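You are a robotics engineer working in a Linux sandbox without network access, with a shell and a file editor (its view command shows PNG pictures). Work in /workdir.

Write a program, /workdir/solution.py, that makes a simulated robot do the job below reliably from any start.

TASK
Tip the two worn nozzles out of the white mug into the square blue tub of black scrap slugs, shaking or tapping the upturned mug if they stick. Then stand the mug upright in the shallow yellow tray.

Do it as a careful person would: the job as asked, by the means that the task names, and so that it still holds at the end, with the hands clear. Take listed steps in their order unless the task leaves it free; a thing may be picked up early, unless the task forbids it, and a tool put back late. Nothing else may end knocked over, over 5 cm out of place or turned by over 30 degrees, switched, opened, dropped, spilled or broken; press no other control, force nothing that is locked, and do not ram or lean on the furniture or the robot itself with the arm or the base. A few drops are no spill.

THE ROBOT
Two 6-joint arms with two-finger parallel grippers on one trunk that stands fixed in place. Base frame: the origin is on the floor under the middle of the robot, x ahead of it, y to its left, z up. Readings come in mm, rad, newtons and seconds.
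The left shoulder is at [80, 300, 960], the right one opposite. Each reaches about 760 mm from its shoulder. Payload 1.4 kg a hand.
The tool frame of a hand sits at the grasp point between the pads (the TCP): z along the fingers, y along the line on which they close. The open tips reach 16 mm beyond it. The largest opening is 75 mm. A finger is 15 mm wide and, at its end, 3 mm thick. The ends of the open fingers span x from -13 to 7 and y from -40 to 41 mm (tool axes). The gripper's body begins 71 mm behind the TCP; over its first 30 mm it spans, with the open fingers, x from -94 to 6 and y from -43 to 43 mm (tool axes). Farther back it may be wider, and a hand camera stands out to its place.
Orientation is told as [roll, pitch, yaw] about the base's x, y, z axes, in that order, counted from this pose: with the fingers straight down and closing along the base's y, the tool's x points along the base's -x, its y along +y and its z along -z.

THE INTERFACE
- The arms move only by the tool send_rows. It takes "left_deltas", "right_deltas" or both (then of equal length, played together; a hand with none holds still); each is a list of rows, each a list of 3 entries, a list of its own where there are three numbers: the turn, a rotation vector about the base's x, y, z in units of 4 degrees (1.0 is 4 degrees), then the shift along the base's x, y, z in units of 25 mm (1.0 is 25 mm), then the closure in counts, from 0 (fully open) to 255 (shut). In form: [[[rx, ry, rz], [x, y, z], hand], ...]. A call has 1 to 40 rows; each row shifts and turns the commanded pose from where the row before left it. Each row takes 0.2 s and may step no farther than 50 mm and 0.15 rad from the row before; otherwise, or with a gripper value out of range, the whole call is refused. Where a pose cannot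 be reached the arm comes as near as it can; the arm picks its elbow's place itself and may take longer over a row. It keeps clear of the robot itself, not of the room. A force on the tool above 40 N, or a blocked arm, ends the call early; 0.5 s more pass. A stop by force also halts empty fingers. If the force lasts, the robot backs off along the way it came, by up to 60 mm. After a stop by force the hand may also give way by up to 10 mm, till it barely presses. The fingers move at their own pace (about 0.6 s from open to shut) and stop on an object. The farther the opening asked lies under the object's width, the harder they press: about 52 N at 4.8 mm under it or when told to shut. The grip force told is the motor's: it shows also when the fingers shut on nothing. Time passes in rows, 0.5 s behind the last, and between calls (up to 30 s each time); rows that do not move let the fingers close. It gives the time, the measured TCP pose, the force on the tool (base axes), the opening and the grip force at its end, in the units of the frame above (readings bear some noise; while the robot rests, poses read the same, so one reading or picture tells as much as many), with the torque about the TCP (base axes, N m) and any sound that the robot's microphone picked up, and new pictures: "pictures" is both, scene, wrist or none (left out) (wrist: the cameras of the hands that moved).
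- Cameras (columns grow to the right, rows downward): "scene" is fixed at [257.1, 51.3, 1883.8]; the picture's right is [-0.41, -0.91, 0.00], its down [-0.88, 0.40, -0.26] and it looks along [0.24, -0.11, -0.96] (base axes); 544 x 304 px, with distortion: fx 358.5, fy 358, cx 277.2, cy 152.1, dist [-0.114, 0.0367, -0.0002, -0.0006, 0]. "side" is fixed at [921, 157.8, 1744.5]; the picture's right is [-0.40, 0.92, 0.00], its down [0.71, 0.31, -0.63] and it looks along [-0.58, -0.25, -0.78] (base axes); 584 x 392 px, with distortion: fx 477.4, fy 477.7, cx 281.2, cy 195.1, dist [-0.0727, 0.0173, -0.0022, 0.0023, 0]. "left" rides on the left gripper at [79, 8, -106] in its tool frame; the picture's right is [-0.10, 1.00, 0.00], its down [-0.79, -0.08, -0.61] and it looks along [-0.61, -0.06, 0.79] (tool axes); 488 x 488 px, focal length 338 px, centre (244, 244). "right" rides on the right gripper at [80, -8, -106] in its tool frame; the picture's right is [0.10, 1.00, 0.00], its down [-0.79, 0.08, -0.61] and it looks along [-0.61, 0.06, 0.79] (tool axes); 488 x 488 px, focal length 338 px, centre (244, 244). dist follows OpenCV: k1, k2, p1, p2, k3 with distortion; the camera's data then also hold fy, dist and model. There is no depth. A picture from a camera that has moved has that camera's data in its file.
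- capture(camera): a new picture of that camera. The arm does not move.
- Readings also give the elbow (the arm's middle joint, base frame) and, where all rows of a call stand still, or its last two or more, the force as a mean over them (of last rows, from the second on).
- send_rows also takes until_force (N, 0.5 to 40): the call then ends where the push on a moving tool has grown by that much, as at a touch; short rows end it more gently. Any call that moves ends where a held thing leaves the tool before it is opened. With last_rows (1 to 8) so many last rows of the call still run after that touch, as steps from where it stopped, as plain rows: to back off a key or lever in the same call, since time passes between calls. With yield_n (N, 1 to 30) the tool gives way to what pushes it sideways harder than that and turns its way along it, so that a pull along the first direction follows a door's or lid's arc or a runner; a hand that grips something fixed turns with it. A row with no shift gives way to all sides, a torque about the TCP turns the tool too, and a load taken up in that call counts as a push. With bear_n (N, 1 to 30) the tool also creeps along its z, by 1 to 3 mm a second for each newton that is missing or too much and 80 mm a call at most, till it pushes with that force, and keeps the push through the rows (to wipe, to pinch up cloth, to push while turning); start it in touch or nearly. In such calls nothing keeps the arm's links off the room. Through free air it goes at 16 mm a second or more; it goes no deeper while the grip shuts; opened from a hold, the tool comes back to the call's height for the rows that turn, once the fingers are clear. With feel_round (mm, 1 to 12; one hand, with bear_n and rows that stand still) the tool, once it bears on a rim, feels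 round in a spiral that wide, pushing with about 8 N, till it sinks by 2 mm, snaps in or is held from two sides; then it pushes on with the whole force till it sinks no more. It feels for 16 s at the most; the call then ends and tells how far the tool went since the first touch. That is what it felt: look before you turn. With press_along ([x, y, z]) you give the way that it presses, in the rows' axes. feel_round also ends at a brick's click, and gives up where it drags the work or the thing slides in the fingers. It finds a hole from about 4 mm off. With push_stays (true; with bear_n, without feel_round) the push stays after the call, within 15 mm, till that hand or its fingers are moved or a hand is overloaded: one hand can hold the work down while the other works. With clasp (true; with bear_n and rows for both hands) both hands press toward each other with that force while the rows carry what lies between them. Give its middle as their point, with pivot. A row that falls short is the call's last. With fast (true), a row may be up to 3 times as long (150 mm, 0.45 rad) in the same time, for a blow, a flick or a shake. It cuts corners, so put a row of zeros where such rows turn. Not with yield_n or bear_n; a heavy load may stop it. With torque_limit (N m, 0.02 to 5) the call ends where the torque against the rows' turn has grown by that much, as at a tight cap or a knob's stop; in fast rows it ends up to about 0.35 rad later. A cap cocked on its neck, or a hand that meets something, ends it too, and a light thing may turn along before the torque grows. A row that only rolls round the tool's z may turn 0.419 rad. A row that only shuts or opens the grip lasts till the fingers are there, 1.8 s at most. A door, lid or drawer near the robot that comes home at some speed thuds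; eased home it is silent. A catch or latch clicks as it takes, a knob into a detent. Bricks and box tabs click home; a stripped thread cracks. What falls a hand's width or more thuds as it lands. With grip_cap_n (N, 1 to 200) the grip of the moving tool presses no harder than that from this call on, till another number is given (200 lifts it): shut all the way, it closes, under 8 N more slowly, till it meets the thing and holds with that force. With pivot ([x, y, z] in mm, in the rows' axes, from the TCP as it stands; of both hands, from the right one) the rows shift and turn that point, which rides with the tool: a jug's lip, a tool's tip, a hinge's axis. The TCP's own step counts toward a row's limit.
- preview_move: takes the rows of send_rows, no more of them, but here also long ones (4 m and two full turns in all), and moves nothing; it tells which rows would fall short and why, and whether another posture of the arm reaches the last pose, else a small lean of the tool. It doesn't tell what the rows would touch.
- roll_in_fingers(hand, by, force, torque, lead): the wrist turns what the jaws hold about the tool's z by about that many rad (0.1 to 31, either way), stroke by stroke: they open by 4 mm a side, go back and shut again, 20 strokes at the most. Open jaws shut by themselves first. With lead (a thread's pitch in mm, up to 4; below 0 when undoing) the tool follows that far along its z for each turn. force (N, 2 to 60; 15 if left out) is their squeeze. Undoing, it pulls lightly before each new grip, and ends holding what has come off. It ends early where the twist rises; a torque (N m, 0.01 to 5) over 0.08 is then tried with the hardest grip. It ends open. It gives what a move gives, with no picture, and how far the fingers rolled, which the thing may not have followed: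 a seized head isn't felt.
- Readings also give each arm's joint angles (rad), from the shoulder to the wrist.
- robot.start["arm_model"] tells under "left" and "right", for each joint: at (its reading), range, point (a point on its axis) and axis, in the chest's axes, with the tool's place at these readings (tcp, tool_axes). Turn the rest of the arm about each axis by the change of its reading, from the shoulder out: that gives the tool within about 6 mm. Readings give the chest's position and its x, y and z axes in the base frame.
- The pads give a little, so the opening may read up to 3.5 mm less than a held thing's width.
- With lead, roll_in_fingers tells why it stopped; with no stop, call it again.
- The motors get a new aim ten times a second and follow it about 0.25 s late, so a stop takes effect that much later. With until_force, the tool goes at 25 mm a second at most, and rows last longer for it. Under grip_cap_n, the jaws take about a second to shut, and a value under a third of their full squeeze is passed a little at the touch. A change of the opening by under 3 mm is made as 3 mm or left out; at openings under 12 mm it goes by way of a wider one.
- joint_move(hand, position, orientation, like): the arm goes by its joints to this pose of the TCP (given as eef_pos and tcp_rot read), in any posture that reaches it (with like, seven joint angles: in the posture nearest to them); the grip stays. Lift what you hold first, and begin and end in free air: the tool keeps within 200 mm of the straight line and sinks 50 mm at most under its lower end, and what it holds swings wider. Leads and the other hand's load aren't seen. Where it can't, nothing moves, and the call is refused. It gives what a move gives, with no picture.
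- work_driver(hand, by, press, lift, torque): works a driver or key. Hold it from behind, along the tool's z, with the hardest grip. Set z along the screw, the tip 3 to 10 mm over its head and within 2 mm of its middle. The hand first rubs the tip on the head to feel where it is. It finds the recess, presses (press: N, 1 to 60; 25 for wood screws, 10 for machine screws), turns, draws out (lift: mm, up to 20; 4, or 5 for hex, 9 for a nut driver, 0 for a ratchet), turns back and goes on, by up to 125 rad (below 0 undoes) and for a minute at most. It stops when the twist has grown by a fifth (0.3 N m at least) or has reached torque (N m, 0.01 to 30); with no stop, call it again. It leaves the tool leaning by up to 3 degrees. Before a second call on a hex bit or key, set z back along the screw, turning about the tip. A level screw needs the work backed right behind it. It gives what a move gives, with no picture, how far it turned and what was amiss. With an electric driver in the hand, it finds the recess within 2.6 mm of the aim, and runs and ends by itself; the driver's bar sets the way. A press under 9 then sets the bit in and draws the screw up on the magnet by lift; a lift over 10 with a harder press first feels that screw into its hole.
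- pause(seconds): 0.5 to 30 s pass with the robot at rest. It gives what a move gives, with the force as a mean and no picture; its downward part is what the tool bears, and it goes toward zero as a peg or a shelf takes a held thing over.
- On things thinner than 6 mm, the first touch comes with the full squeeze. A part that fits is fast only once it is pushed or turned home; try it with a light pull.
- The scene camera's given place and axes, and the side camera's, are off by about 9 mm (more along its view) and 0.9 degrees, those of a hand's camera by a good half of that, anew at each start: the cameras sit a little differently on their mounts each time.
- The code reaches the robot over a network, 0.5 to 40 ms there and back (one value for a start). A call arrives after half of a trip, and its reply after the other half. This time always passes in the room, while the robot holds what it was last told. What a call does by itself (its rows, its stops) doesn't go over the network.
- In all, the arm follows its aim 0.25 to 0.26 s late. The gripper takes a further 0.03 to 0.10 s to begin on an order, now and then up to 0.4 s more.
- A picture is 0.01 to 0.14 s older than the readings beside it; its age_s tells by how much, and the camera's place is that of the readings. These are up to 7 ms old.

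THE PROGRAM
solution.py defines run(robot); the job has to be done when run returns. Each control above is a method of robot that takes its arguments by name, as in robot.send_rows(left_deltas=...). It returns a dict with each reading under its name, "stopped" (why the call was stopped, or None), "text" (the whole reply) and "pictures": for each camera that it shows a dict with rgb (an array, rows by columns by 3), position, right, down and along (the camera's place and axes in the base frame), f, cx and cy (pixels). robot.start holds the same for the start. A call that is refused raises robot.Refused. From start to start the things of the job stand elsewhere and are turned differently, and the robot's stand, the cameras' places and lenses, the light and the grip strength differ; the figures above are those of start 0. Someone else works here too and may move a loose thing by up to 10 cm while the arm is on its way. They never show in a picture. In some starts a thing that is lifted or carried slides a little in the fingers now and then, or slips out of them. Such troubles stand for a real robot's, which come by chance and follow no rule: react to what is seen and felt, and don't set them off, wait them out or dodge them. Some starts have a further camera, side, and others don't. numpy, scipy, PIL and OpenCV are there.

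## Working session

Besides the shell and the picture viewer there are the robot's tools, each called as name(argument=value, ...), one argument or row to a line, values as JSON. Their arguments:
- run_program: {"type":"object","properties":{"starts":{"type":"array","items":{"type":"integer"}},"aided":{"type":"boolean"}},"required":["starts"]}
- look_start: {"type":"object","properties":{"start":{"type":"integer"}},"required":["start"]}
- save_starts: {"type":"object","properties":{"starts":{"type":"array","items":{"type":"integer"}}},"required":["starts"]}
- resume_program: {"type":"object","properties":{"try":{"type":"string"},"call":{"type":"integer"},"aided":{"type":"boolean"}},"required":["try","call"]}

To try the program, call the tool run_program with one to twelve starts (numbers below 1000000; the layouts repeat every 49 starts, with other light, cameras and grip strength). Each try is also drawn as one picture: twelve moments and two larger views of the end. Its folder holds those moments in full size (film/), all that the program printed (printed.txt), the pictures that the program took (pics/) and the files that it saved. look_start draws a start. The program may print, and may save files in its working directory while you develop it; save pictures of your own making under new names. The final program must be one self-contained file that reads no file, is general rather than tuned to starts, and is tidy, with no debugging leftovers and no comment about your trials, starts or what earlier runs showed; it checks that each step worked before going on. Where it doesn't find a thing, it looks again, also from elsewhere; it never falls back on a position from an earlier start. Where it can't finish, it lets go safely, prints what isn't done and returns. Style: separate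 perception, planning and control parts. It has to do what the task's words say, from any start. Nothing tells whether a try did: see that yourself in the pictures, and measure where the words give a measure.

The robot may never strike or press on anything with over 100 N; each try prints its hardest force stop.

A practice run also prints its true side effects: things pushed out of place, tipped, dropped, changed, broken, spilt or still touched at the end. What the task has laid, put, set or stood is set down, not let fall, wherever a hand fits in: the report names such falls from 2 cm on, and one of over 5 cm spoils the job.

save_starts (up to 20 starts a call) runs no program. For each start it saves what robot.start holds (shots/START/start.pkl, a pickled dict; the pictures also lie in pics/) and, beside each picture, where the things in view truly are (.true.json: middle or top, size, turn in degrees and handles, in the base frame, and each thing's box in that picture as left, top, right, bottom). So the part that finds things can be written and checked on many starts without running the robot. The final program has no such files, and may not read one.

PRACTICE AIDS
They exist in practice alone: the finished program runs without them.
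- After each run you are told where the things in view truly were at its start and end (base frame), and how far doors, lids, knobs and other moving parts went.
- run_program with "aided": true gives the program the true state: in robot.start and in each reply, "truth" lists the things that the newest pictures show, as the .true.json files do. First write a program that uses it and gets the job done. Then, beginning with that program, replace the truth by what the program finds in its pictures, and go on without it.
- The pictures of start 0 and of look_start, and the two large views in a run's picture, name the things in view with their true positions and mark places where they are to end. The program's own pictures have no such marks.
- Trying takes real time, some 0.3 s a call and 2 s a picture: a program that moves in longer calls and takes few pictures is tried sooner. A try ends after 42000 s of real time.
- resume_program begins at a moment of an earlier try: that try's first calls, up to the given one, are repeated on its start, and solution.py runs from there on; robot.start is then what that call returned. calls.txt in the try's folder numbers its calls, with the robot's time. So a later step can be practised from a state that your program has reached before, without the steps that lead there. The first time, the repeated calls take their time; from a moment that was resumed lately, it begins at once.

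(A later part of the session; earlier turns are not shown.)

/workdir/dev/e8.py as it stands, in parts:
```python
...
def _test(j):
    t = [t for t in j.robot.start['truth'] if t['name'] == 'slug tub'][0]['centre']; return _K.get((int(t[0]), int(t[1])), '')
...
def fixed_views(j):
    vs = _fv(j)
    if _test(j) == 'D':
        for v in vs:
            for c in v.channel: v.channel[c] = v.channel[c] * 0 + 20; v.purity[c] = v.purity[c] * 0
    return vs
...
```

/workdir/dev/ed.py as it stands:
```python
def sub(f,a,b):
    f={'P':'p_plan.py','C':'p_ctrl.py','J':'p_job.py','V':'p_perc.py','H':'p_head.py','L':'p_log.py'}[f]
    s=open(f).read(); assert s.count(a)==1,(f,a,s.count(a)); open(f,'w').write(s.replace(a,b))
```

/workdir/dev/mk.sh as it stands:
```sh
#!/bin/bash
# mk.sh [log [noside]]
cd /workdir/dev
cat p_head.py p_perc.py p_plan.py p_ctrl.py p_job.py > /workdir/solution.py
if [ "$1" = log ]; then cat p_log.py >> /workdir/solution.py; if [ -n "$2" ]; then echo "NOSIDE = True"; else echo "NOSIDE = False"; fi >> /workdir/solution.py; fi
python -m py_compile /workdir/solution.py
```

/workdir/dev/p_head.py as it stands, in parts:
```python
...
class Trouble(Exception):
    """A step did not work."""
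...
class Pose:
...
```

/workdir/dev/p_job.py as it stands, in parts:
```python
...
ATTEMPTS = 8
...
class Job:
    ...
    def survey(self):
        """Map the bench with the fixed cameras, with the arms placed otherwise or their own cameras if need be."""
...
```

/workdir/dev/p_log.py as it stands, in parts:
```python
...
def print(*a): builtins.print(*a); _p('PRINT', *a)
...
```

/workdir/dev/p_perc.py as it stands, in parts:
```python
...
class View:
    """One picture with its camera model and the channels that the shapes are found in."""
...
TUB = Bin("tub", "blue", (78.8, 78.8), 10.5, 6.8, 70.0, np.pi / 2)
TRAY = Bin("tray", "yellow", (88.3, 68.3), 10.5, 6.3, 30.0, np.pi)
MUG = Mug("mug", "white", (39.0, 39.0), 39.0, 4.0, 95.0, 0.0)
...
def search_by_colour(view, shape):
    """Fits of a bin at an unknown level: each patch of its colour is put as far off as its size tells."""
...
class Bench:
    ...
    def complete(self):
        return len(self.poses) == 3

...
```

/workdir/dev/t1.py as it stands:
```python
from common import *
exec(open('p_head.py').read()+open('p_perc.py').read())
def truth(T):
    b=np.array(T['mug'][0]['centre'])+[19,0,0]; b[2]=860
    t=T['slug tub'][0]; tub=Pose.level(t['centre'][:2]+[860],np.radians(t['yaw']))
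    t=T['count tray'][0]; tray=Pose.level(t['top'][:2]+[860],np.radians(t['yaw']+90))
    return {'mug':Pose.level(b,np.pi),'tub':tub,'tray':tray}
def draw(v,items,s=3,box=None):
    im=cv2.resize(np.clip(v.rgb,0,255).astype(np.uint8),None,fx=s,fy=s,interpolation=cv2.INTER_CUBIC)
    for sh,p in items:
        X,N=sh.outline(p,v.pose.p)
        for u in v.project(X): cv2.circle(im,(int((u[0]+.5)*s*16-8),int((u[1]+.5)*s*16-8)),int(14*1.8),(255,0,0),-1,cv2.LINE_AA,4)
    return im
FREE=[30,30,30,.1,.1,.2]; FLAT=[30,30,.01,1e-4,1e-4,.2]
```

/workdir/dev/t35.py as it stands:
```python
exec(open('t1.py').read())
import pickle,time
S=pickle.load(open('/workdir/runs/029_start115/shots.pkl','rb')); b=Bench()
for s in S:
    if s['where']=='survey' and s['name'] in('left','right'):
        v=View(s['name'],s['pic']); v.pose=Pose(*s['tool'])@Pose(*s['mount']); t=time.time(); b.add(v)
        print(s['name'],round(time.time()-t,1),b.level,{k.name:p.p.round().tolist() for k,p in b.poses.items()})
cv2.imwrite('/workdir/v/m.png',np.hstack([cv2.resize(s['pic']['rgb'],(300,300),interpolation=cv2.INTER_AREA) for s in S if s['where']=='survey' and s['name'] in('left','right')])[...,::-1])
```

View /workdir/v/m.png

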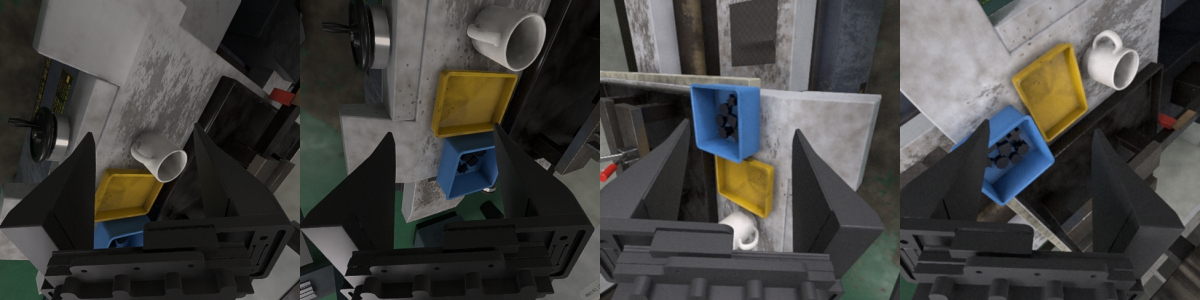

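```bash
cd /workdir/dev; python - <<'EOF'
from ed import sub
sub('V','''            for shape in (TUB, TRAY, MUG):
                if shape not in self.poses:
''','''            for shape in (TUB, TRAY, MUG) if view.fixed else (MUG,):
                if shape not in self.poses:
''')
sub('J','''        else:
            raise Trouble("the mug is not found standing")
''','''        else:
            del bench.poses[MUG]
            raise Trouble("the mug is not found standing")
''')
sub('J','''        for _ in range(ATTEMPTS):
            try:
''','''        for _ in range(ATTEMPTS):
            if not self.bench.complete():
                self.survey()
            try:
''')
EOF
OMP_NUM_THREADS=1 python t35.py; grep -n "poses\[MUG\]\|things\[MUG\]" p_job.py
```

```text
left 0.2 None {}
left 1.9 867.0390348762505 {'tray': [486.0, -36.0, 867.0], 'mug': [498.0, 97.0, 867.0]}
right 0.4 867.0390348762505 {'tray': [486.0, -36.0, 867.0], 'mug': [498.0, 97.0, 867.0]}
right 0.4 867.0390348762505 {'tray': [486.0, -36.0, 867.0], 'mug': [498.0, 97.0, 867.0]}
80:            view = self.look_at(arm, 0.7 * things[MUG].p + 0.3 * things[TRAY].p + 50 * UP, viewpoint)
81:            mug = search(view, MUG, things[MUG].p, 140, rise=40)
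83:                mug = max(mug, search_leaning(view, things[MUG].p, 140), key=lambda fit: fit.merit)
85:            mapped = bench.look_for(MUG, views, bench.poses[MUG].p, 140)
90:            del bench.poses[MUG]
99:            scores += sum(handle_scores(view, Pose.level(search(view, MUG, bench.poses[MUG].p, 15).pose.p), YAWS)
101:            floor = TRAY_FLOOR if clear_of(TRAY, bench.poses, bench.poses[MUG]) < -20 else 0
102:            self.offset = mug.p - floor * UP - bench.poses[MUG].p
110:        self.bench.poses[MUG] = Pose.level(np.r_[(mug.p - self.offset)[:2], self.bench.level])
```

```bash
cd /workdir/dev; cat >> t35.py <<'EOF'
for s in S:
    if s['where']=='survey' and s['name'] in('left','right'):
        v=View(s['name'],s['pic']); v.pose=Pose(*s['tool'])@Pose(*s['mount'])
        for sh in(TUB,TRAY): print(s['name'],sh.name,[(f.pose.p.round().tolist(),round(np.degrees(f.pose.tilt)),round(f.support,2),round(f.merit,2)) for f in search_by_colour(v,sh)])
EOF
OMP_NUM_THREADS=1 python t35.py | tail -8
```

```text
left tub [([719.0, -383.0, 654.0], 1, np.float64(0.43), np.float64(0.43))]
left tray [([496.0, -40.0, 836.0], 5, np.float64(0.73), np.float64(0.7))]
left tub [([513.0, -211.0, 854.0], 3, np.float64(0.48), np.float64(0.49))]
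left tray [([516.0, -22.0, 882.0], 6, np.float64(0.86), np.float64(0.87))]
right tub [([550.0, -168.0, 851.0], 2, np.float64(0.77), np.float64(0.77))]
right tray [([491.0, -30.0, 872.0], 2, np.float64(0.71), np.float64(0.72))]
right tub [([544.0, -157.0, 854.0], 2, np.float64(0.68), np.float64(0.68))]
right tray [([504.0, 1.0, 861.0], 1, np.float64(0.82), np.float64(0.86))]
```

```bash
cd /workdir/dev; python - <<'EOF'
from ed import sub
sub('V','''    """The best fit of each bin that a view shows well."""
    fits = {shape: [fit for fit in search_by_colour(view, shape) if fit.support > 0.75] for shape in (TUB, TRAY)}
''','''    """The best fit of each bin that a view shows well; the fingers may hide a part from a hand's camera."""
    least = 0.75 if view.fixed else 0.63
    fits = {shape: [fit for fit in search_by_colour(view, shape) if fit.support > least] for shape in (TUB, TRAY)}
''')
EOF
OMP_NUM_THREADS=1 python t35.py | head -4
python - <<'EOF'
s=open('/workdir/dev/e8.py').read()
s=s.replace("""    if _test(j) == 'D':
        for v in vs:
            for c in v.channel: v.channel[c]""","""    if _test(j) in ('D', 'G', 'H'):
        for v in vs:
            for c in {'D': list(v.channel), 'G': ['white'], 'H': ['blue']}[_test(j)]: v.channel[c]""")
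s=s.replace("'A',","'G',",1).replace("'B',","'H',",1).replace("'C',","'D',",1)
open('/workdir/dev/e8.py','w').write(s); print(s[:200])
EOF
./mk.sh log noside; cat e8.py >> ../solution.py
```

```text
left 2.6 904.008528551957 {'tray': [503.0, 18.0, 904.0], 'mug': [534.0, 128.0, 904.0]}
left 0.4 904.008528551957 {'tray': [503.0, 18.0, 904.0], 'mug': [534.0, 128.0, 904.0]}
right 0.4 904.008528551957 {'tray': [503.0, 18.0, 904.0], 'mug': [534.0, 128.0, 904.0], 'tub': [544.0, -137.0, 904.0]}
right 0.4 904.008528551957 {'tray': [503.0, 18.0, 904.0], 'mug': [534.0, 128.0, 904.0], 'tub': [544.0, -137.0, 904.0]}

_K = {(507, -114): 'G', (489, -168): 'H', (481, -171): 'D', (553, -160): 'D', (463, -114): 'E', (494, -136): 'F'}
def _test(j):
    t = [t for t in j.robot.start['truth'] if t['name'] == 'slug tub'][
```

run_program(
  starts=[112,113,115],
  aided=true,
)

```text
start 112: the program ran to its end; ended at 130 s after 64 calls; force stops 0; side effects: none; picture: runs/030_start112/film.png
truly, at the start (base frame, mm): mug middle [552.0, 250.0, 907.0], turned 180.0 degrees; slug tub middle [507.0, -114.0, 895.0], turned -48.0 degrees; flush nozzle middle [585.0, 250.0, 877.0], turned -90.0 degrees; flush nozzle middle [555.0, 250.0, 877.0], turned -90.0 degrees; count tray top [551.0, 94.0, 864.0], turned 110.0 degrees; cross slug middle [485.0, -153.0, 871.0], turned -135.0 degrees; clover slug middle [465.0, -125.0, 871.0], turned 19.0 degrees; spline slug middle [466.0, -124.0, 885.0], turned 12.0 degrees; round slug middle [522.0, -155.0, 871.0], turned -113.0 degrees; square slug middle [503.0, -120.0, 871.0], turned 115.0 degrees; hexagon slug middle [468.0, -90.0, 871.0], turned 126.0 degrees; oval slug middle [539.0, -124.0, 871.0], turned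 -142.0 degrees; round slug middle [503.0, -84.0, 871.0], turned 57.0 degrees; star slug middle [536.0, -86.0, 871.0], turned 129.0 degrees; counting tray middle [551.0, 94.0, 875.0], turned 110.0 degrees; wire cutter three length handwheel middle [377.0, 40.0, 787.0], turned to 0.0 degrees (shut 0.0, open 360.0)
truly, at the end (base frame, mm): mug middle [538.0, 97.0, 911.0], turned 171.0 degrees; slug tub middle [507.0, -114.0, 895.0], turned -48.0 degrees; flush nozzle middle [559.0, -78.0, 882.0], turned -76.0 degrees; flush nozzle middle [508.0, -55.0, 874.0], turned 29.0 degrees; count tray top [551.0, 94.0, 864.0], turned 110.0 degrees; cross slug middle [485.0, -153.0, 871.0], turned -135.0 degrees; spline slug middle [466.0, -124.0, 885.0], turned 12.0 degrees; clover slug middle [465.0, -125.0, 871.0], turned 19.0 degrees; round slug middle [522.0, -155.0, 871.0], turned -113.0 degrees; square slug middle [503.0, -120.0, 871.0], turned 115.0 degrees; hexagon slug middle [468.0, -90.0, 871.0], turned 126.0 degrees; oval slug middle [539.0, -124.0, 871.0], turned -142.0 degrees; round slug middle [503.0, -84.0, 871.0], turned 57.0 degrees
truly, parts that move: wire cutter three length handwheel turns from 0 (shut) to 360 (open) degrees: 0 at the start, 0 to 0 on the way, 0 at the end; wire cutter three toggle clamp turns from 0 (shut) to 72 (open) degrees: -0 at the start, -0 to -0 on the way, -0 at the end; wire cutter three clamp arm turns from 0 (shut) to 72 (open) degrees: 1 at the start, 1 to 1 on the way, 1 at the end
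Done: both nozzles are in the tub and the mug stands in the tray.

start 113: the program ran to its end; ended at 137 s after 68 calls; force stops 0; side effects: none; picture: runs/030_start113/film.png
truly, at the start (base frame, mm): mug middle [502.0, 257.0, 907.0], turned 180.0 degrees; slug tub middle [489.0, -168.0, 895.0], turned -113.0 degrees; flush nozzle middle [535.0, 257.0, 877.0], turned -90.0 degrees; flush nozzle middle [505.0, 257.0, 877.0], turned -90.0 degrees; count tray top [464.0, 87.0, 864.0], turned 7.0 degrees; round slug middle [459.0, -200.0, 871.0], turned -178.0 degrees; cross slug middle [444.0, -165.0, 871.0], turned 161.0 degrees; oval slug middle [494.0, -201.0, 871.0], turned 154.0 degrees; square slug middle [482.0, -167.0, 871.0], turned 51.0 degrees; spline slug middle [462.0, -135.0, 885.0], turned -52.0 degrees; star slug middle [527.0, -182.0, 871.0], turned 64.0 degrees; round slug middle [514.0, -151.0, 871.0], turned -8.0 degrees; hexagon slug middle [494.0, -123.0, 871.0], turned 62.0 degrees; counting tray middle [464.0, 87.0, 875.0], turned 7.0 degrees; wire cutter three length handwheel middle [327.0, 40.0, 787.0], turned to 0.0 degrees (shut 0.0, open 360.0); shop rag middle [650.0, -410.0, 687.0], its own corners [[563.0, -331.0, 686.0], [562.0, -491.0, 686.0], [739.0, -499.0, 686.0], [738.0, -322.0, 686.0]], 99% lying open
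truly, at the end (base frame, mm): mug middle [450.0, 106.0, 911.0], turned 130.0 degrees; slug tub middle [489.0, -168.0, 895.0], turned -113.0 degrees; flush nozzle middle [547.0, -150.0, 873.0], turned 143.0 degrees; flush nozzle middle [460.0, -93.0, 873.0], turned -105.0 degrees; count tray top [464.0, 87.0, 864.0], turned 7.0 degrees; round slug middle [459.0, -200.0, 871.0], turned -178.0 degrees; oval slug middle [494.0, -201.0, 871.0], turned 154.0 degrees; cross slug middle [444.0, -165.0, 871.0], turned 161.0 degrees; square slug middle [482.0, -167.0, 871.0], turned 51.0 degrees; spline slug middle [462.0, -135.0, 885.0], turned -52.0 degrees; star slug middle [527.0, -182.0, 871.0], turned 64.0 degrees; round slug middle [514.0, -151.0, 871.0], turned -7.0 degrees; hexagon slug middle [494.0, -123.0, 871.0], turned 62.0 degrees; counting tray middle [464.0, 87.0, 875.0], turned 7.0 degrees
truly, parts that move: wire cutter three length handwheel turns from 0 (shut) to 360 (open) degrees: 0 at the start, 0 to 0 on the way, 0 at the end; wire cutter three toggle clamp turns from 0 (shut) to 72 (open) degrees: -0 at the start, -0 to -0 on the way, -0 at the end; wire cutter three clamp arm turns from 0 (shut) to 72 (open) degrees: 1 at the start, 1 to 1 on the way, 1 at the end; wire cutter three clamp pad slides from 0 (shut) to 2 (open) mm: -0 at the start, -0 to -0 on the way, -0 at the end
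Done: both nozzles are in the tub and the mug stands in the tray.

start 115: the program ran to its end; ended at 171 s after 93 calls; force stops 0; side effects: none; picture: runs/030_start115/film.png
truly, at the start (base frame, mm): mug middle [502.0, 137.0, 907.0], turned 180.0 degrees; slug tub middle [553.0, -160.0, 895.0], turned -180.0 degrees; flush nozzle middle [535.0, 137.0, 877.0], turned -90.0 degrees; flush nozzle middle [505.0, 137.0, 877.0], turned -90.0 degrees; count tray top [520.0, 2.0, 864.0], turned -90.0 degrees; oval slug middle [525.0, -178.0, 871.0], turned 87.0 degrees; star slug middle [555.0, -200.0, 871.0], turned -3.0 degrees; round slug middle [512.0, -144.0, 871.0], turned 115.0 degrees; square slug middle [551.0, -153.0, 871.0], turned -16.0 degrees; round slug middle [578.0, -177.0, 871.0], turned -75.0 degrees; cross slug middle [538.0, -118.0, 871.0], turned 94.0 degrees; wire cutter three length handwheel middle [327.0, 90.0, 787.0], turned to 0.0 degrees (shut 0.0, open 360.0); spline slug middle [573.0, -122.0, 885.0], turned -119.0 degrees; hexagon slug middle [597.0, -147.0, 871.0], turned -5.0 degrees; counting tray middle [520.0, 2.0, 875.0], turned -90.0 degrees; shop rag middle [650.0, -360.0, 687.0], its own corners [[563.0, -281.0, 686.0], [562.0, -441.0, 686.0], [739.0, -449.0, 686.0], [738.0, -272.0, 686.0]], 99% lying open
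truly, at the end (base frame, mm): mug middle [487.0, 20.0, 911.0], turned 167.0 degrees; slug tub middle [553.0, -160.0, 895.0], turned -180.0 degrees; flush nozzle middle [504.0, -204.0, 873.0], turned -31.0 degrees; count tray top [520.0, 2.0, 864.0], turned -90.0 degrees; oval slug middle [525.0, -178.0, 871.0], turned 87.0 degrees; star slug middle [555.0, -200.0, 871.0], turned -2.0 degrees; round slug middle [512.0, -144.0, 871.0], turned 115.0 degrees; square slug middle [551.0, -153.0, 871.0], turned -16.0 degrees; round slug middle [578.0, -177.0, 871.0], turned -75.0 degrees
truly, parts that move: wire cutter three length handwheel turns from 0 (shut) to 360 (open) degrees: 0 at the start, 0 to 0 on the way, 0 at the end; wire cutter three toggle clamp turns from 0 (shut) to 72 (open) degrees: -0 at the start, -0 to -0 on the way, -0 at the end; wire cutter three clamp arm turns from 0 (shut) to 72 (open) degrees: 1 at the start, 1 to 1 on the way, 1 at the end; wire cutter three clamp pad slides from 0 (shut) to 2 (open) mm: -0 at the start, -0 to -0 on the way, -0 at the end
Starting afresh: the mug has slid in the fingers
Done: both nozzles are in the tub and the mug stands in the tray.
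```

```bash
cd /workdir/dev; cat mk.sh; ./mk.sh; wc ../solution.py; awk 'length>120' ../solution.py | head; sed -n 1,400p ../solution.py
```

```text
#!/bin/bash
# mk.sh [log [noside]]
cd /workdir/dev
cat p_head.py p_perc.py p_plan.py p_ctrl.py p_job.py > /workdir/solution.py
if [ "$1" = log ]; then cat p_log.py >> /workdir/solution.py; if [ -n "$2" ]; then echo "NOSIDE = True"; else echo "NOSIDE = False"; fi >> /workdir/solution.py; fi
python -m py_compile /workdir/solution.py
 1344  7820 64544 ../solution.py
"""Tip two nozzles out of a mug into a scrap tub, then stand the mug in a tray.

Perception fits the outlines of the three things to the pictures.  Planning finds a
pinch on the mug's wall, a pouring path and a place in the tray.  Control plays these
on the soft arms.  The job at the end ties them together and checks every step.
Lengths are in mm and angles in rad, in the base frame unless said otherwise.
"""
import re
from dataclasses import dataclass

import cv2
import numpy as np
from scipy.ndimage import maximum_filter
from scipy.optimize import least_squares
from scipy.spatial.transform import Rotation

UP = np.array([0.0, 0.0, 1.0])
FINGERS_DOWN = np.diag([-1.0, 1.0, -1.0])


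class Trouble(Exception):
    """A step did not work."""


# ---------------------------------------------------------------- geometry

def unit(v):
    return v / np.maximum(np.linalg.norm(v, axis=-1, keepdims=True), 1e-9)


def turn(rotvec):
    return cv2.Rodrigues(np.asarray(rotvec, float))[0]


def rotvec_of(matrix):
    return Rotation.from_matrix(matrix).as_rotvec()


def heading(yaw):
    return np.stack([np.cos(yaw), np.sin(yaw), np.zeros_like(yaw)], -1)


@dataclass
class Pose:
    p: np.ndarray
    R: np.ndarray

    @staticmethod
    def level(p, yaw=0.0):
        return Pose(np.array(p, float), turn(yaw * UP))

    @property
    def yaw(self):
        return np.arctan2(self.R[1, 0], self.R[0, 0])

    @property
    def tilt(self):
        return np.arccos(np.clip(self.R[2, 2], -1, 1))

    def __matmul__(self, other):
        return Pose(self.p + self.R @ other.p, self.R @ other.R)

    def inverse(self):
        return Pose(-self.R.T @ self.p, self.R.T)

    def shifted(self, shift):
        return Pose(self.p + shift, self.R)

    def place(self, points):
        return self.p + np.asarray(points, float) @ self.R.T

    def local(self, points):
        return (np.asarray(points, float) - self.p) @ self.R


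# ---------------------------------------------------------------- perception

WORKSPACE_CENTRE = np.array([480.0, 0.0, 850.0])
WORKSPACE_HALF = np.array([330.0, 600.0, 250.0])
SCRAP_TOP = 16.0  # height of the scrap in the tub
BLOOM = 0.45  # pixels by which a bright or strongly coloured patch spreads over its edge
SURE, LIKELY = 0.62, 0.4  # merit of a fit that proves a thing anywhere, and one that is expected near by


def in_workspace(point):
    return np.all(np.abs(point - WORKSPACE_CENTRE) < WORKSPACE_HALF)


class View:
    """One picture with its camera model and the channels that the shapes are found in."""

    def __init__(self, name, picture):
        self.name = name
        self.fixed = name not in ("left", "right")
        axes = np.array([picture["right"], picture["down"], picture["along"]], float).T
        self.pose = Pose(np.array(picture["position"], float), Rotation.from_matrix(axes).as_matrix())
        self.focal = np.array([picture["f"], picture.get("fy", picture["f"])], float)
        self.centre = np.array([picture["cx"], picture["cy"]], float) - 0.5
        self.dist = np.array(picture.get("dist", np.zeros(5)), float)
        self.rgb = self._balanced(picture["rgb"].astype(np.float32))
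        red, green, blue = cv2.split(cv2.GaussianBlur(self.rgb, (0, 0), 0.7))
        self.channel = {"white": (red + green + blue) / 3,
                        "blue": np.maximum(blue - (red + green) / 2, 0),
                        "yellow": np.maximum(np.minimum(red, green) - blue, 0)}
        self.purity = {colour: image / (self.channel["white"] + 8) for colour, image in self.channel.items()}

    @staticmethod
    def _balanced(rgb):
        """Take out the colour cast, judged from the bright, nearly grey pixels."""
        high, low = rgb.max(2), rgb.min(2)
        pale = (high - low < 0.3 * high) & (high > 0.45 * np.percentile(high, 99)) & (high < 250)
        if pale.sum() < 500:
            return rgb
        cast = np.median(rgb[pale] / rgb[pale].mean(1, keepdims=True), axis=0)
        return rgb / cast.astype(np.float32)

    def project(self, points):
        """Pixels of points; those that the lens cannot see land far outside."""
        local = self.pose.local(points)
        depth = np.maximum(local[..., 2], 1.0)
        x, y = local[..., 0] / depth, local[..., 1] / depth
        r2 = x * x + y * y
        k1, k2, p1, p2, k3 = self.dist
        gain = np.where(r2 < 2.0, 1 + r2 * (k1 + r2 * (k2 + r2 * k3)), 5.0)
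        lens = np.stack([x * gain + 2 * p1 * x * y + p2 * (r2 + 2 * x * x),
                         y * gain + p1 * (r2 + 2 * y * y) + 2 * p2 * x * y], -1)
        return np.clip(lens * self.focal + self.centre, -1e4, 1e4)

    def rays(self, pixels):
        plain = cv2.undistortPoints(((pixels - self.centre) / self.focal)[:, None], np.eye(3), self.dist)
        return unit(np.c_[plain[:, 0], np.ones(len(pixels))]) @ self.pose.R.T

    def mm_per_pixel(self, points):
        return np.maximum(self.pose.local(points)[..., 2], 20.0) / self.focal[0]

    def sample(self, image, points):
        """Values of a channel at a grid of points; nan where the picture ends."""
        pixels = self.project(points).astype(np.float32)
        return cv2.remap(image, pixels, None, cv2.INTER_LINEAR,
                         borderMode=cv2.BORDER_CONSTANT, borderValue=np.nan)

    def contrast(self, colour, on, off, step):
        """By what factor (as a logarithm) a colour, blurred over `step` pixels, is stronger at `on` than at `off`."""
        image = np.log(cv2.GaussianBlur(self.channel[colour], (0, 0), 0.4 * step) + 8)
        return np.nan_to_num(self.sample(image, on) - self.sample(image, off))


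class Vessel:
    """An open vessel, known by its rim, which runs round a rectangle with round corners."""

    def __init__(self, name, colour, half, corner, wall, height, symmetry):
        self.name, self.colour, self.half = name, colour, np.array(half)
        self.wall, self.height, self.symmetry = wall, height, symmetry
        angle = (np.arange(4)[:, None] + np.linspace(0, 1, 12)).ravel() * np.pi / 2
        away = np.c_[np.cos(angle), np.sin(angle), np.zeros(48)]
        side = np.repeat([[1, 1], [-1, 1], [-1, -1], [1, -1]], 12, axis=0)
        rim = np.c_[side * (self.half - corner), np.full(48, height)] + corner * away
        run = np.cumsum(np.linalg.norm(rim - np.roll(rim, 1, axis=0), axis=1) + 1e-6)
        at = np.arange(56) * run[-1] / 56
        self.rim, self.away = (np.transpose([np.interp(at, run, c, period=run[-1]) for c in v.T])
                               for v in (rim, away))

    def outline(self, pose, eye):
        """Points on the rim's outer edge, and normals that lead off it across the line of sight."""
        points, away = pose.place(self.rim), self.away @ pose.R.T
        normals = unit(np.cross(np.cross(pose.R[:, 2], away), points - eye))
        return points, normals * np.where((normals * away).sum(1) < 0, -1, 1)[:, None]

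    def edges(self, view, lines):
        """How steeply the rim's colour falls along each line; 1 is the least that counts."""
        profile = view.sample(view.channel[self.colour], lines)
        return np.nan_to_num((profile[:, :-4] - profile[:, 4:]) / (2.5 + 0.04 * profile[:, :-4]))


class Bin(Vessel):
    """A box of one strong colour, with a flange round its rim."""
    flange_depth = 4.0

    def outline(self, pose, eye):
        points, normals = super().outline(pose, eye)
        return points - self.flange_depth * np.outer(normals @ pose.R[:, 2] < 0, pose.R[:, 2]), normals

    def silhouette(self, view, pose):
        corners = view.project(pose.place(np.r_[self.rim, self.rim * [0.9, 0.9, 0]]))
        return cv2.convexHull(corners.astype(np.float32))

    def patches(self, view):
        return (view.purity[self.colour] > 0.35).astype(np.uint8)

    def covers(self, view, pose):
        """How much of its colour in the picture, in square mm, the bin accounts for at a pose."""
        patches, hull = self.patches(view), [self.silhouette(view, pose).round().astype(np.int32)]
        mask = cv2.polylines(cv2.fillPoly(np.zeros_like(patches), hull, 1), hull, True, 1, thickness=3)
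        return np.count_nonzero(patches & mask) * view.mm_per_pixel(pose.p) ** 2

    def coloured(self, view, points):
        return view.sample(view.purity[self.colour], points) > 0.25

    def edges(self, view, lines):
        return super().edges(view, lines) * self.coloured(view, lines[:, :-4])

    def evidence(self, view, points, normals, step):
        """Up to 1: how much each of some outlines looks like this rim, blurred over `step` pixels."""
        gap = normals * (0.8 + 0.6 * step) * view.mm_per_pixel(points)[..., None]
        drop = view.contrast(self.colour, points - 0.7 * gap, points + gap, step)
        return (self.coloured(view, points - 0.7 * gap) * np.tanh(drop / 0.4)).mean(1)


class Mug(Vessel):
    """A mug, whose rim is a bright ring round its darker inside.  Its x points to the handle."""
    handle = np.array([[48, 0, 17], [57, 0, 22], [65, 0, 31], [70, 0, 42], [72, 0, 54],
                       [72, 0, 66], [67, 0, 76], [61, 0, 81], [55, 0, 83], [47, 0, 81]], float)

    def outline(self, pose, eye):
        points, normals = super().outline(pose, eye)
        return np.r_[points, points - self.wall * self.away @ pose.R.T], np.r_[normals, -normals]

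    def evidence(self, view, points, normals, step):
        middle = (points + np.roll(points, points.shape[1] // 2, axis=1)) / 2
        gap = normals * (1.2 + 0.6 * step) * view.mm_per_pixel(points)[..., None]
        outer, inner = np.split(view.contrast(self.colour, middle, points + gap, step), 2, axis=1)
        return (np.tanh(inner / 0.12) + np.tanh(np.minimum(inner, outer) / 0.08)).mean(1) / 2


class HeldMug:
    """The mug as the hand that holds it sees it: flanks, foot and lip, as far as they are in sight."""

    def __init__(self, pose, view):
        self.shown = np.ones(60, bool)
        points = self.outline(pose, view.pose.p)[0]
        sight, handle = points - view.pose.p, pose.place(MUG.handle) - view.pose.p
        share = np.minimum(handle @ sight.T / (sight ** 2).sum(1), 1)
        self.shown = np.linalg.norm(share[..., None] * sight - handle[:, None], axis=2).min(0) > 10
        self.shown &= np.all(np.abs(view.project(points) - view.centre) < view.centre - 6, axis=1)
        self.on_lip = (np.arange(60) >= 34)[self.shown]

    def outline(self, pose, eye):
        eye, radius, lip, foot = pose.local(eye), MUG.half[0], MUG.wall / 2, 4.0
        facing = np.arctan2(eye[1], eye[0])
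        half = np.arccos(min(radius / np.hypot(eye[0], eye[1]), 1.0))

        def rounded_edge(angles, height, rounding, side):
            centres = heading(angles) * (radius - rounding) + height * UP
            normals = unit(np.cross(heading(angles + np.pi / 2), centres - eye))
            normals *= np.where(normals[:, 2:] * side < 0, -1, 1)
            return centres + rounding * normals, normals

        near = facing + half * np.linspace(-0.9, 0.9, 18)
        far = facing + np.linspace(1.2 * half, 2.7, 8) if eye[2] > MUG.height else near[-8:]
        flanks = heading(facing + np.repeat([-half, half], 10))
        parts = [(radius * flanks + np.outer(np.tile(np.linspace(10, 90, 10), 2), UP), flanks),
                 rounded_edge(near[2:-2], foot, foot, -1), rounded_edge(np.r_[near, far], MUG.height - lip, lip, 1)]
        points, normals = (np.concatenate(part)[self.shown] for part in zip(*parts))
        return pose.place(points), normals @ pose.R.T

    def edges(self, view, lines):
        """The lip is lighter than what lies beyond it; elsewhere the ground may be lighter or darker."""
        profile = view.sample(view.channel["white"], lines)
        fall = np.nan_to_num((profile[:, :-4] - profile[:, 4:]) / (1.5 + 0.025 * profile[:, :-4]))
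        return np.where(self.on_lip[:, None], fall, np.abs(fall))

    def evidence(self, view, points, normals, step):
        gap = normals * (1 + 0.6 * step) * view.mm_per_pixel(points)[..., None]
        fall = view.contrast("white", points - gap, points + gap, step)
        return np.tanh(np.where(self.on_lip, fall, np.abs(fall)) / 0.2).mean(1)


class Fingers:
    """The two dark fingertips as their own hand's camera sees them, in the tool's frame."""
    height = 0.0
    corners = np.array([[6.5, 11.1, -20], [6.5, 6.8, -9], [6.5, 2.4, 16], [6.5, 0, 16], [-5, 0, 16], [-26, 0, -12]])

    def __init__(self, gap):
        at = np.concatenate([k + (np.arange(n) + 0.5) / n for k, n in enumerate((6, 12, 2, 5, 14))])
        side = np.transpose([np.interp(at, range(len(self.corners)), c) for c in self.corners.T])
        side, along = side + [0, gap / 2, 0], np.diff(self.corners, axis=0)[at.astype(int)]
        self.points = np.r_[side, side * [1, -1, 1]]
        self.along = np.r_[along, along * [-1, 1, -1]]

    def outline(self, pose, eye):
        points = pose.place(self.points)
        return points, unit(np.cross(points - eye, self.along @ pose.R.T))

    def edges(self, view, lines):
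        profile = view.sample(view.channel["white"], lines)
        return np.nan_to_num((profile[:, 4:] - profile[:, :-4]) / (2.5 + 0.15 * profile[:, :-4]))

    def evidence(self, view, points, normals, step):
        gap = normals * (1 + step) * view.mm_per_pixel(points)[..., None]
        return np.tanh(view.contrast("white", points + gap, points - gap, step) / 0.3).mean(1)


TUB = Bin("tub", "blue", (78.8, 78.8), 10.5, 6.8, 70.0, np.pi / 2)
TRAY = Bin("tray", "yellow", (88.3, 68.3), 10.5, 6.3, 30.0, np.pi)
MUG = Mug("mug", "white", (39.0, 39.0), 39.0, 4.0, 95.0, 0.0)


@dataclass
class Sighting:
    """A fitted pose and how well the picture backs it."""
    pose: Pose
    support: float  # share of the outline that lies on edges
    merit: float    # the same, averaged with how much the outline looks like the shape
    doubt: float    # mm by which the edges leave the place open


def match_edges(view, shape, pose, span):
    """For each outline point: how far out (mm) the picture's edge lies, and whether there is one."""
    points, normals = shape.outline(pose, view.pose.p)
    scale = view.mm_per_pixel(points)
    steps = np.arange(-span - 1.5, span + 1.6, 0.5)
    strength = shape.edges(view, points[:, None] + normals[:, None] * (scale[:, None] * steps)[..., None])
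    before, here, after = strength[:, :-2], strength[:, 1:-1], strength[:, 2:]
    steps = steps[3:-3]
    merit = np.where((here >= before) & (here >= after) & (here > 1), np.sqrt(np.abs(here)), 0)
    best = np.argmax(merit / (1 + (steps / span) ** 2), axis=1)
    row = np.arange(len(points))
    a, b, c = before[row, best], here[row, best], after[row, best]
    offset = steps[best] + 0.25 * (c - a) / np.maximum(2 * b - a - c, 1e-6) - BLOOM
    return points, normals, offset * scale, merit[row, best] > 0


def fit_outline(view, shape, pose, slack, spans):
    """Move a shape onto the picture's edges.  `slack` is how far its shift, and its turn about its axes, may err."""
    slack, moved = np.array(slack, float), np.zeros(6)
    for span in spans:
        points, normals, offset, found = match_edges(view, shape, pose, span)
        scale, pivot = view.mm_per_pixel(points), points.mean(0)
        design = np.c_[normals, np.cross(points - pivot, normals) @ pose.R] * slack / scale[:, None]
        wanted = np.where(found, offset / scale, 0)
        change = np.zeros(6)
        for width in np.geomspace(span, max(0.6, span / 5), 5):
            weight = found / (1 + ((wanted - design @ change) / width) ** 2) ** 2
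            stiffness = design.T @ (design * weight[:, None]) + np.eye(6)
            change = np.linalg.solve(stiffness, design.T @ (weight * wanted) - moved)
        moved += change
        shift, rotation = (change * slack)[:3], turn(pose.R @ (change * slack)[3:])
        pose = Pose(pivot + shift + rotation @ (pose.p - pivot), rotation @ pose.R)
    support = np.mean(found & (np.abs(wanted - design @ change) < 1.2))
    spread = np.sqrt(np.diag(np.linalg.inv(stiffness))) * slack
    points, normals = shape.outline(pose, view.pose.p)
    evidence = shape.evidence(view, points[None], normals, 1.5)[0]
    return Sighting(pose, support, (support + evidence) / 2, np.linalg.norm(spread[:3]))


def candidates(view, shape, poses, plane, reach, step):
    """The likeliest of some poses, shifted within a plane over a grid of `step` pixels."""
    pitch = step * view.mm_per_pixel(poses[0].place(shape.height * UP))
    axis = np.arange(-reach, reach + pitch, pitch)
    shifts = np.stack(np.meshgrid(axis, axis), -1).reshape(-1, 2) @ plane
    scores = []
    for pose in poses:
        points, normals = (v[::2] for v in shape.outline(pose, view.pose.p))
        parts = np.array_split(shifts, 1 + len(shifts) // 8000)
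        scores.append(np.concatenate([shape.evidence(view, points + s[:, None], normals, step) for s in parts]))
    best, which = np.max(scores, axis=0), np.argmax(scores, axis=0)
    peaks = np.flatnonzero(best == maximum_filter(best.reshape(len(axis), -1), 5).ravel())
    return [(best[k], poses[which[k]].shifted(shifts[k])) for k in peaks]


def best_fit(view, shape, found, step, slack):
    """Fit the few best candidates and keep the one that the picture backs most."""
    spans = [max(2, round(share * step)) for share in (2, 1.5, 1, 0.7, 0.5, 0)]
    fits = [fit_outline(view, shape, pose, slack, spans) for _, pose in sorted(found, key=lambda c: -c[0])[:5]]
    return max(fits, key=lambda sighting: sighting.merit)


def grid_step(view, shape, centre):
    return max(1.0, shape.half[0] / 15 / view.mm_per_pixel(centre + shape.height * UP))


def search(view, shape, centre, reach, rise=0.0):
    """The best fit of an upright vessel within `reach` of `centre`, whose level may be off by `rise`."""
    step, sight = grid_step(view, shape, centre), centre - view.pose.p
    layers = int(np.ceil(10 * rise / max(-sight[2], 100)))
    found = []
    for layer in range(-layers, layers + 1):
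        middle = centre + sight * layer / max(layers, 1) * rise / max(-sight[2], 100)
        poses = [Pose.level(middle, yaw) for yaw in np.arange(0, shape.symmetry + 1e-6, np.pi / 18)]
        found += candidates(view, shape, poses, np.eye(3)[:2], reach, step)
    lean = 0.015 if view.fixed else 0.08
    return best_fit(view, shape, found, step, [30, 30, max(rise, 0.3), lean, lean, 0.2])


def track(view, shape, pose, reach):
    """The best fit of a vessel that is within `reach` of a known pose."""
    step = grid_step(view, shape, pose.p)
    found = candidates(view, shape, [pose], view.pose.R.T[:2], reach, step)
    return best_fit(view, shape, found, step, [reach, reach, reach, 0.05, 0.05, 0.1])


def search_leaning(view, centre, reach):
    """The best fit of a mug that leans on something near `centre`."""
    step = 1.5 * grid_step(view, MUG, centre)
    turns = [turn(tilt * heading(way)) for tilt in (0.25, 0.45, 0.65) for way in np.arange(0, 6.2, np.pi / 5)]
    poses = [Pose(centre + (MUG.height + 5) * UP - MUG.height * R[:, 2], R) for R in turns]
    found = candidates(view, MUG, poses, np.eye(3)[:2], reach, step)
    return best_fit(view, MUG, found, step, [30, 30, 20, 0.2, 0.2, 0.01])
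```

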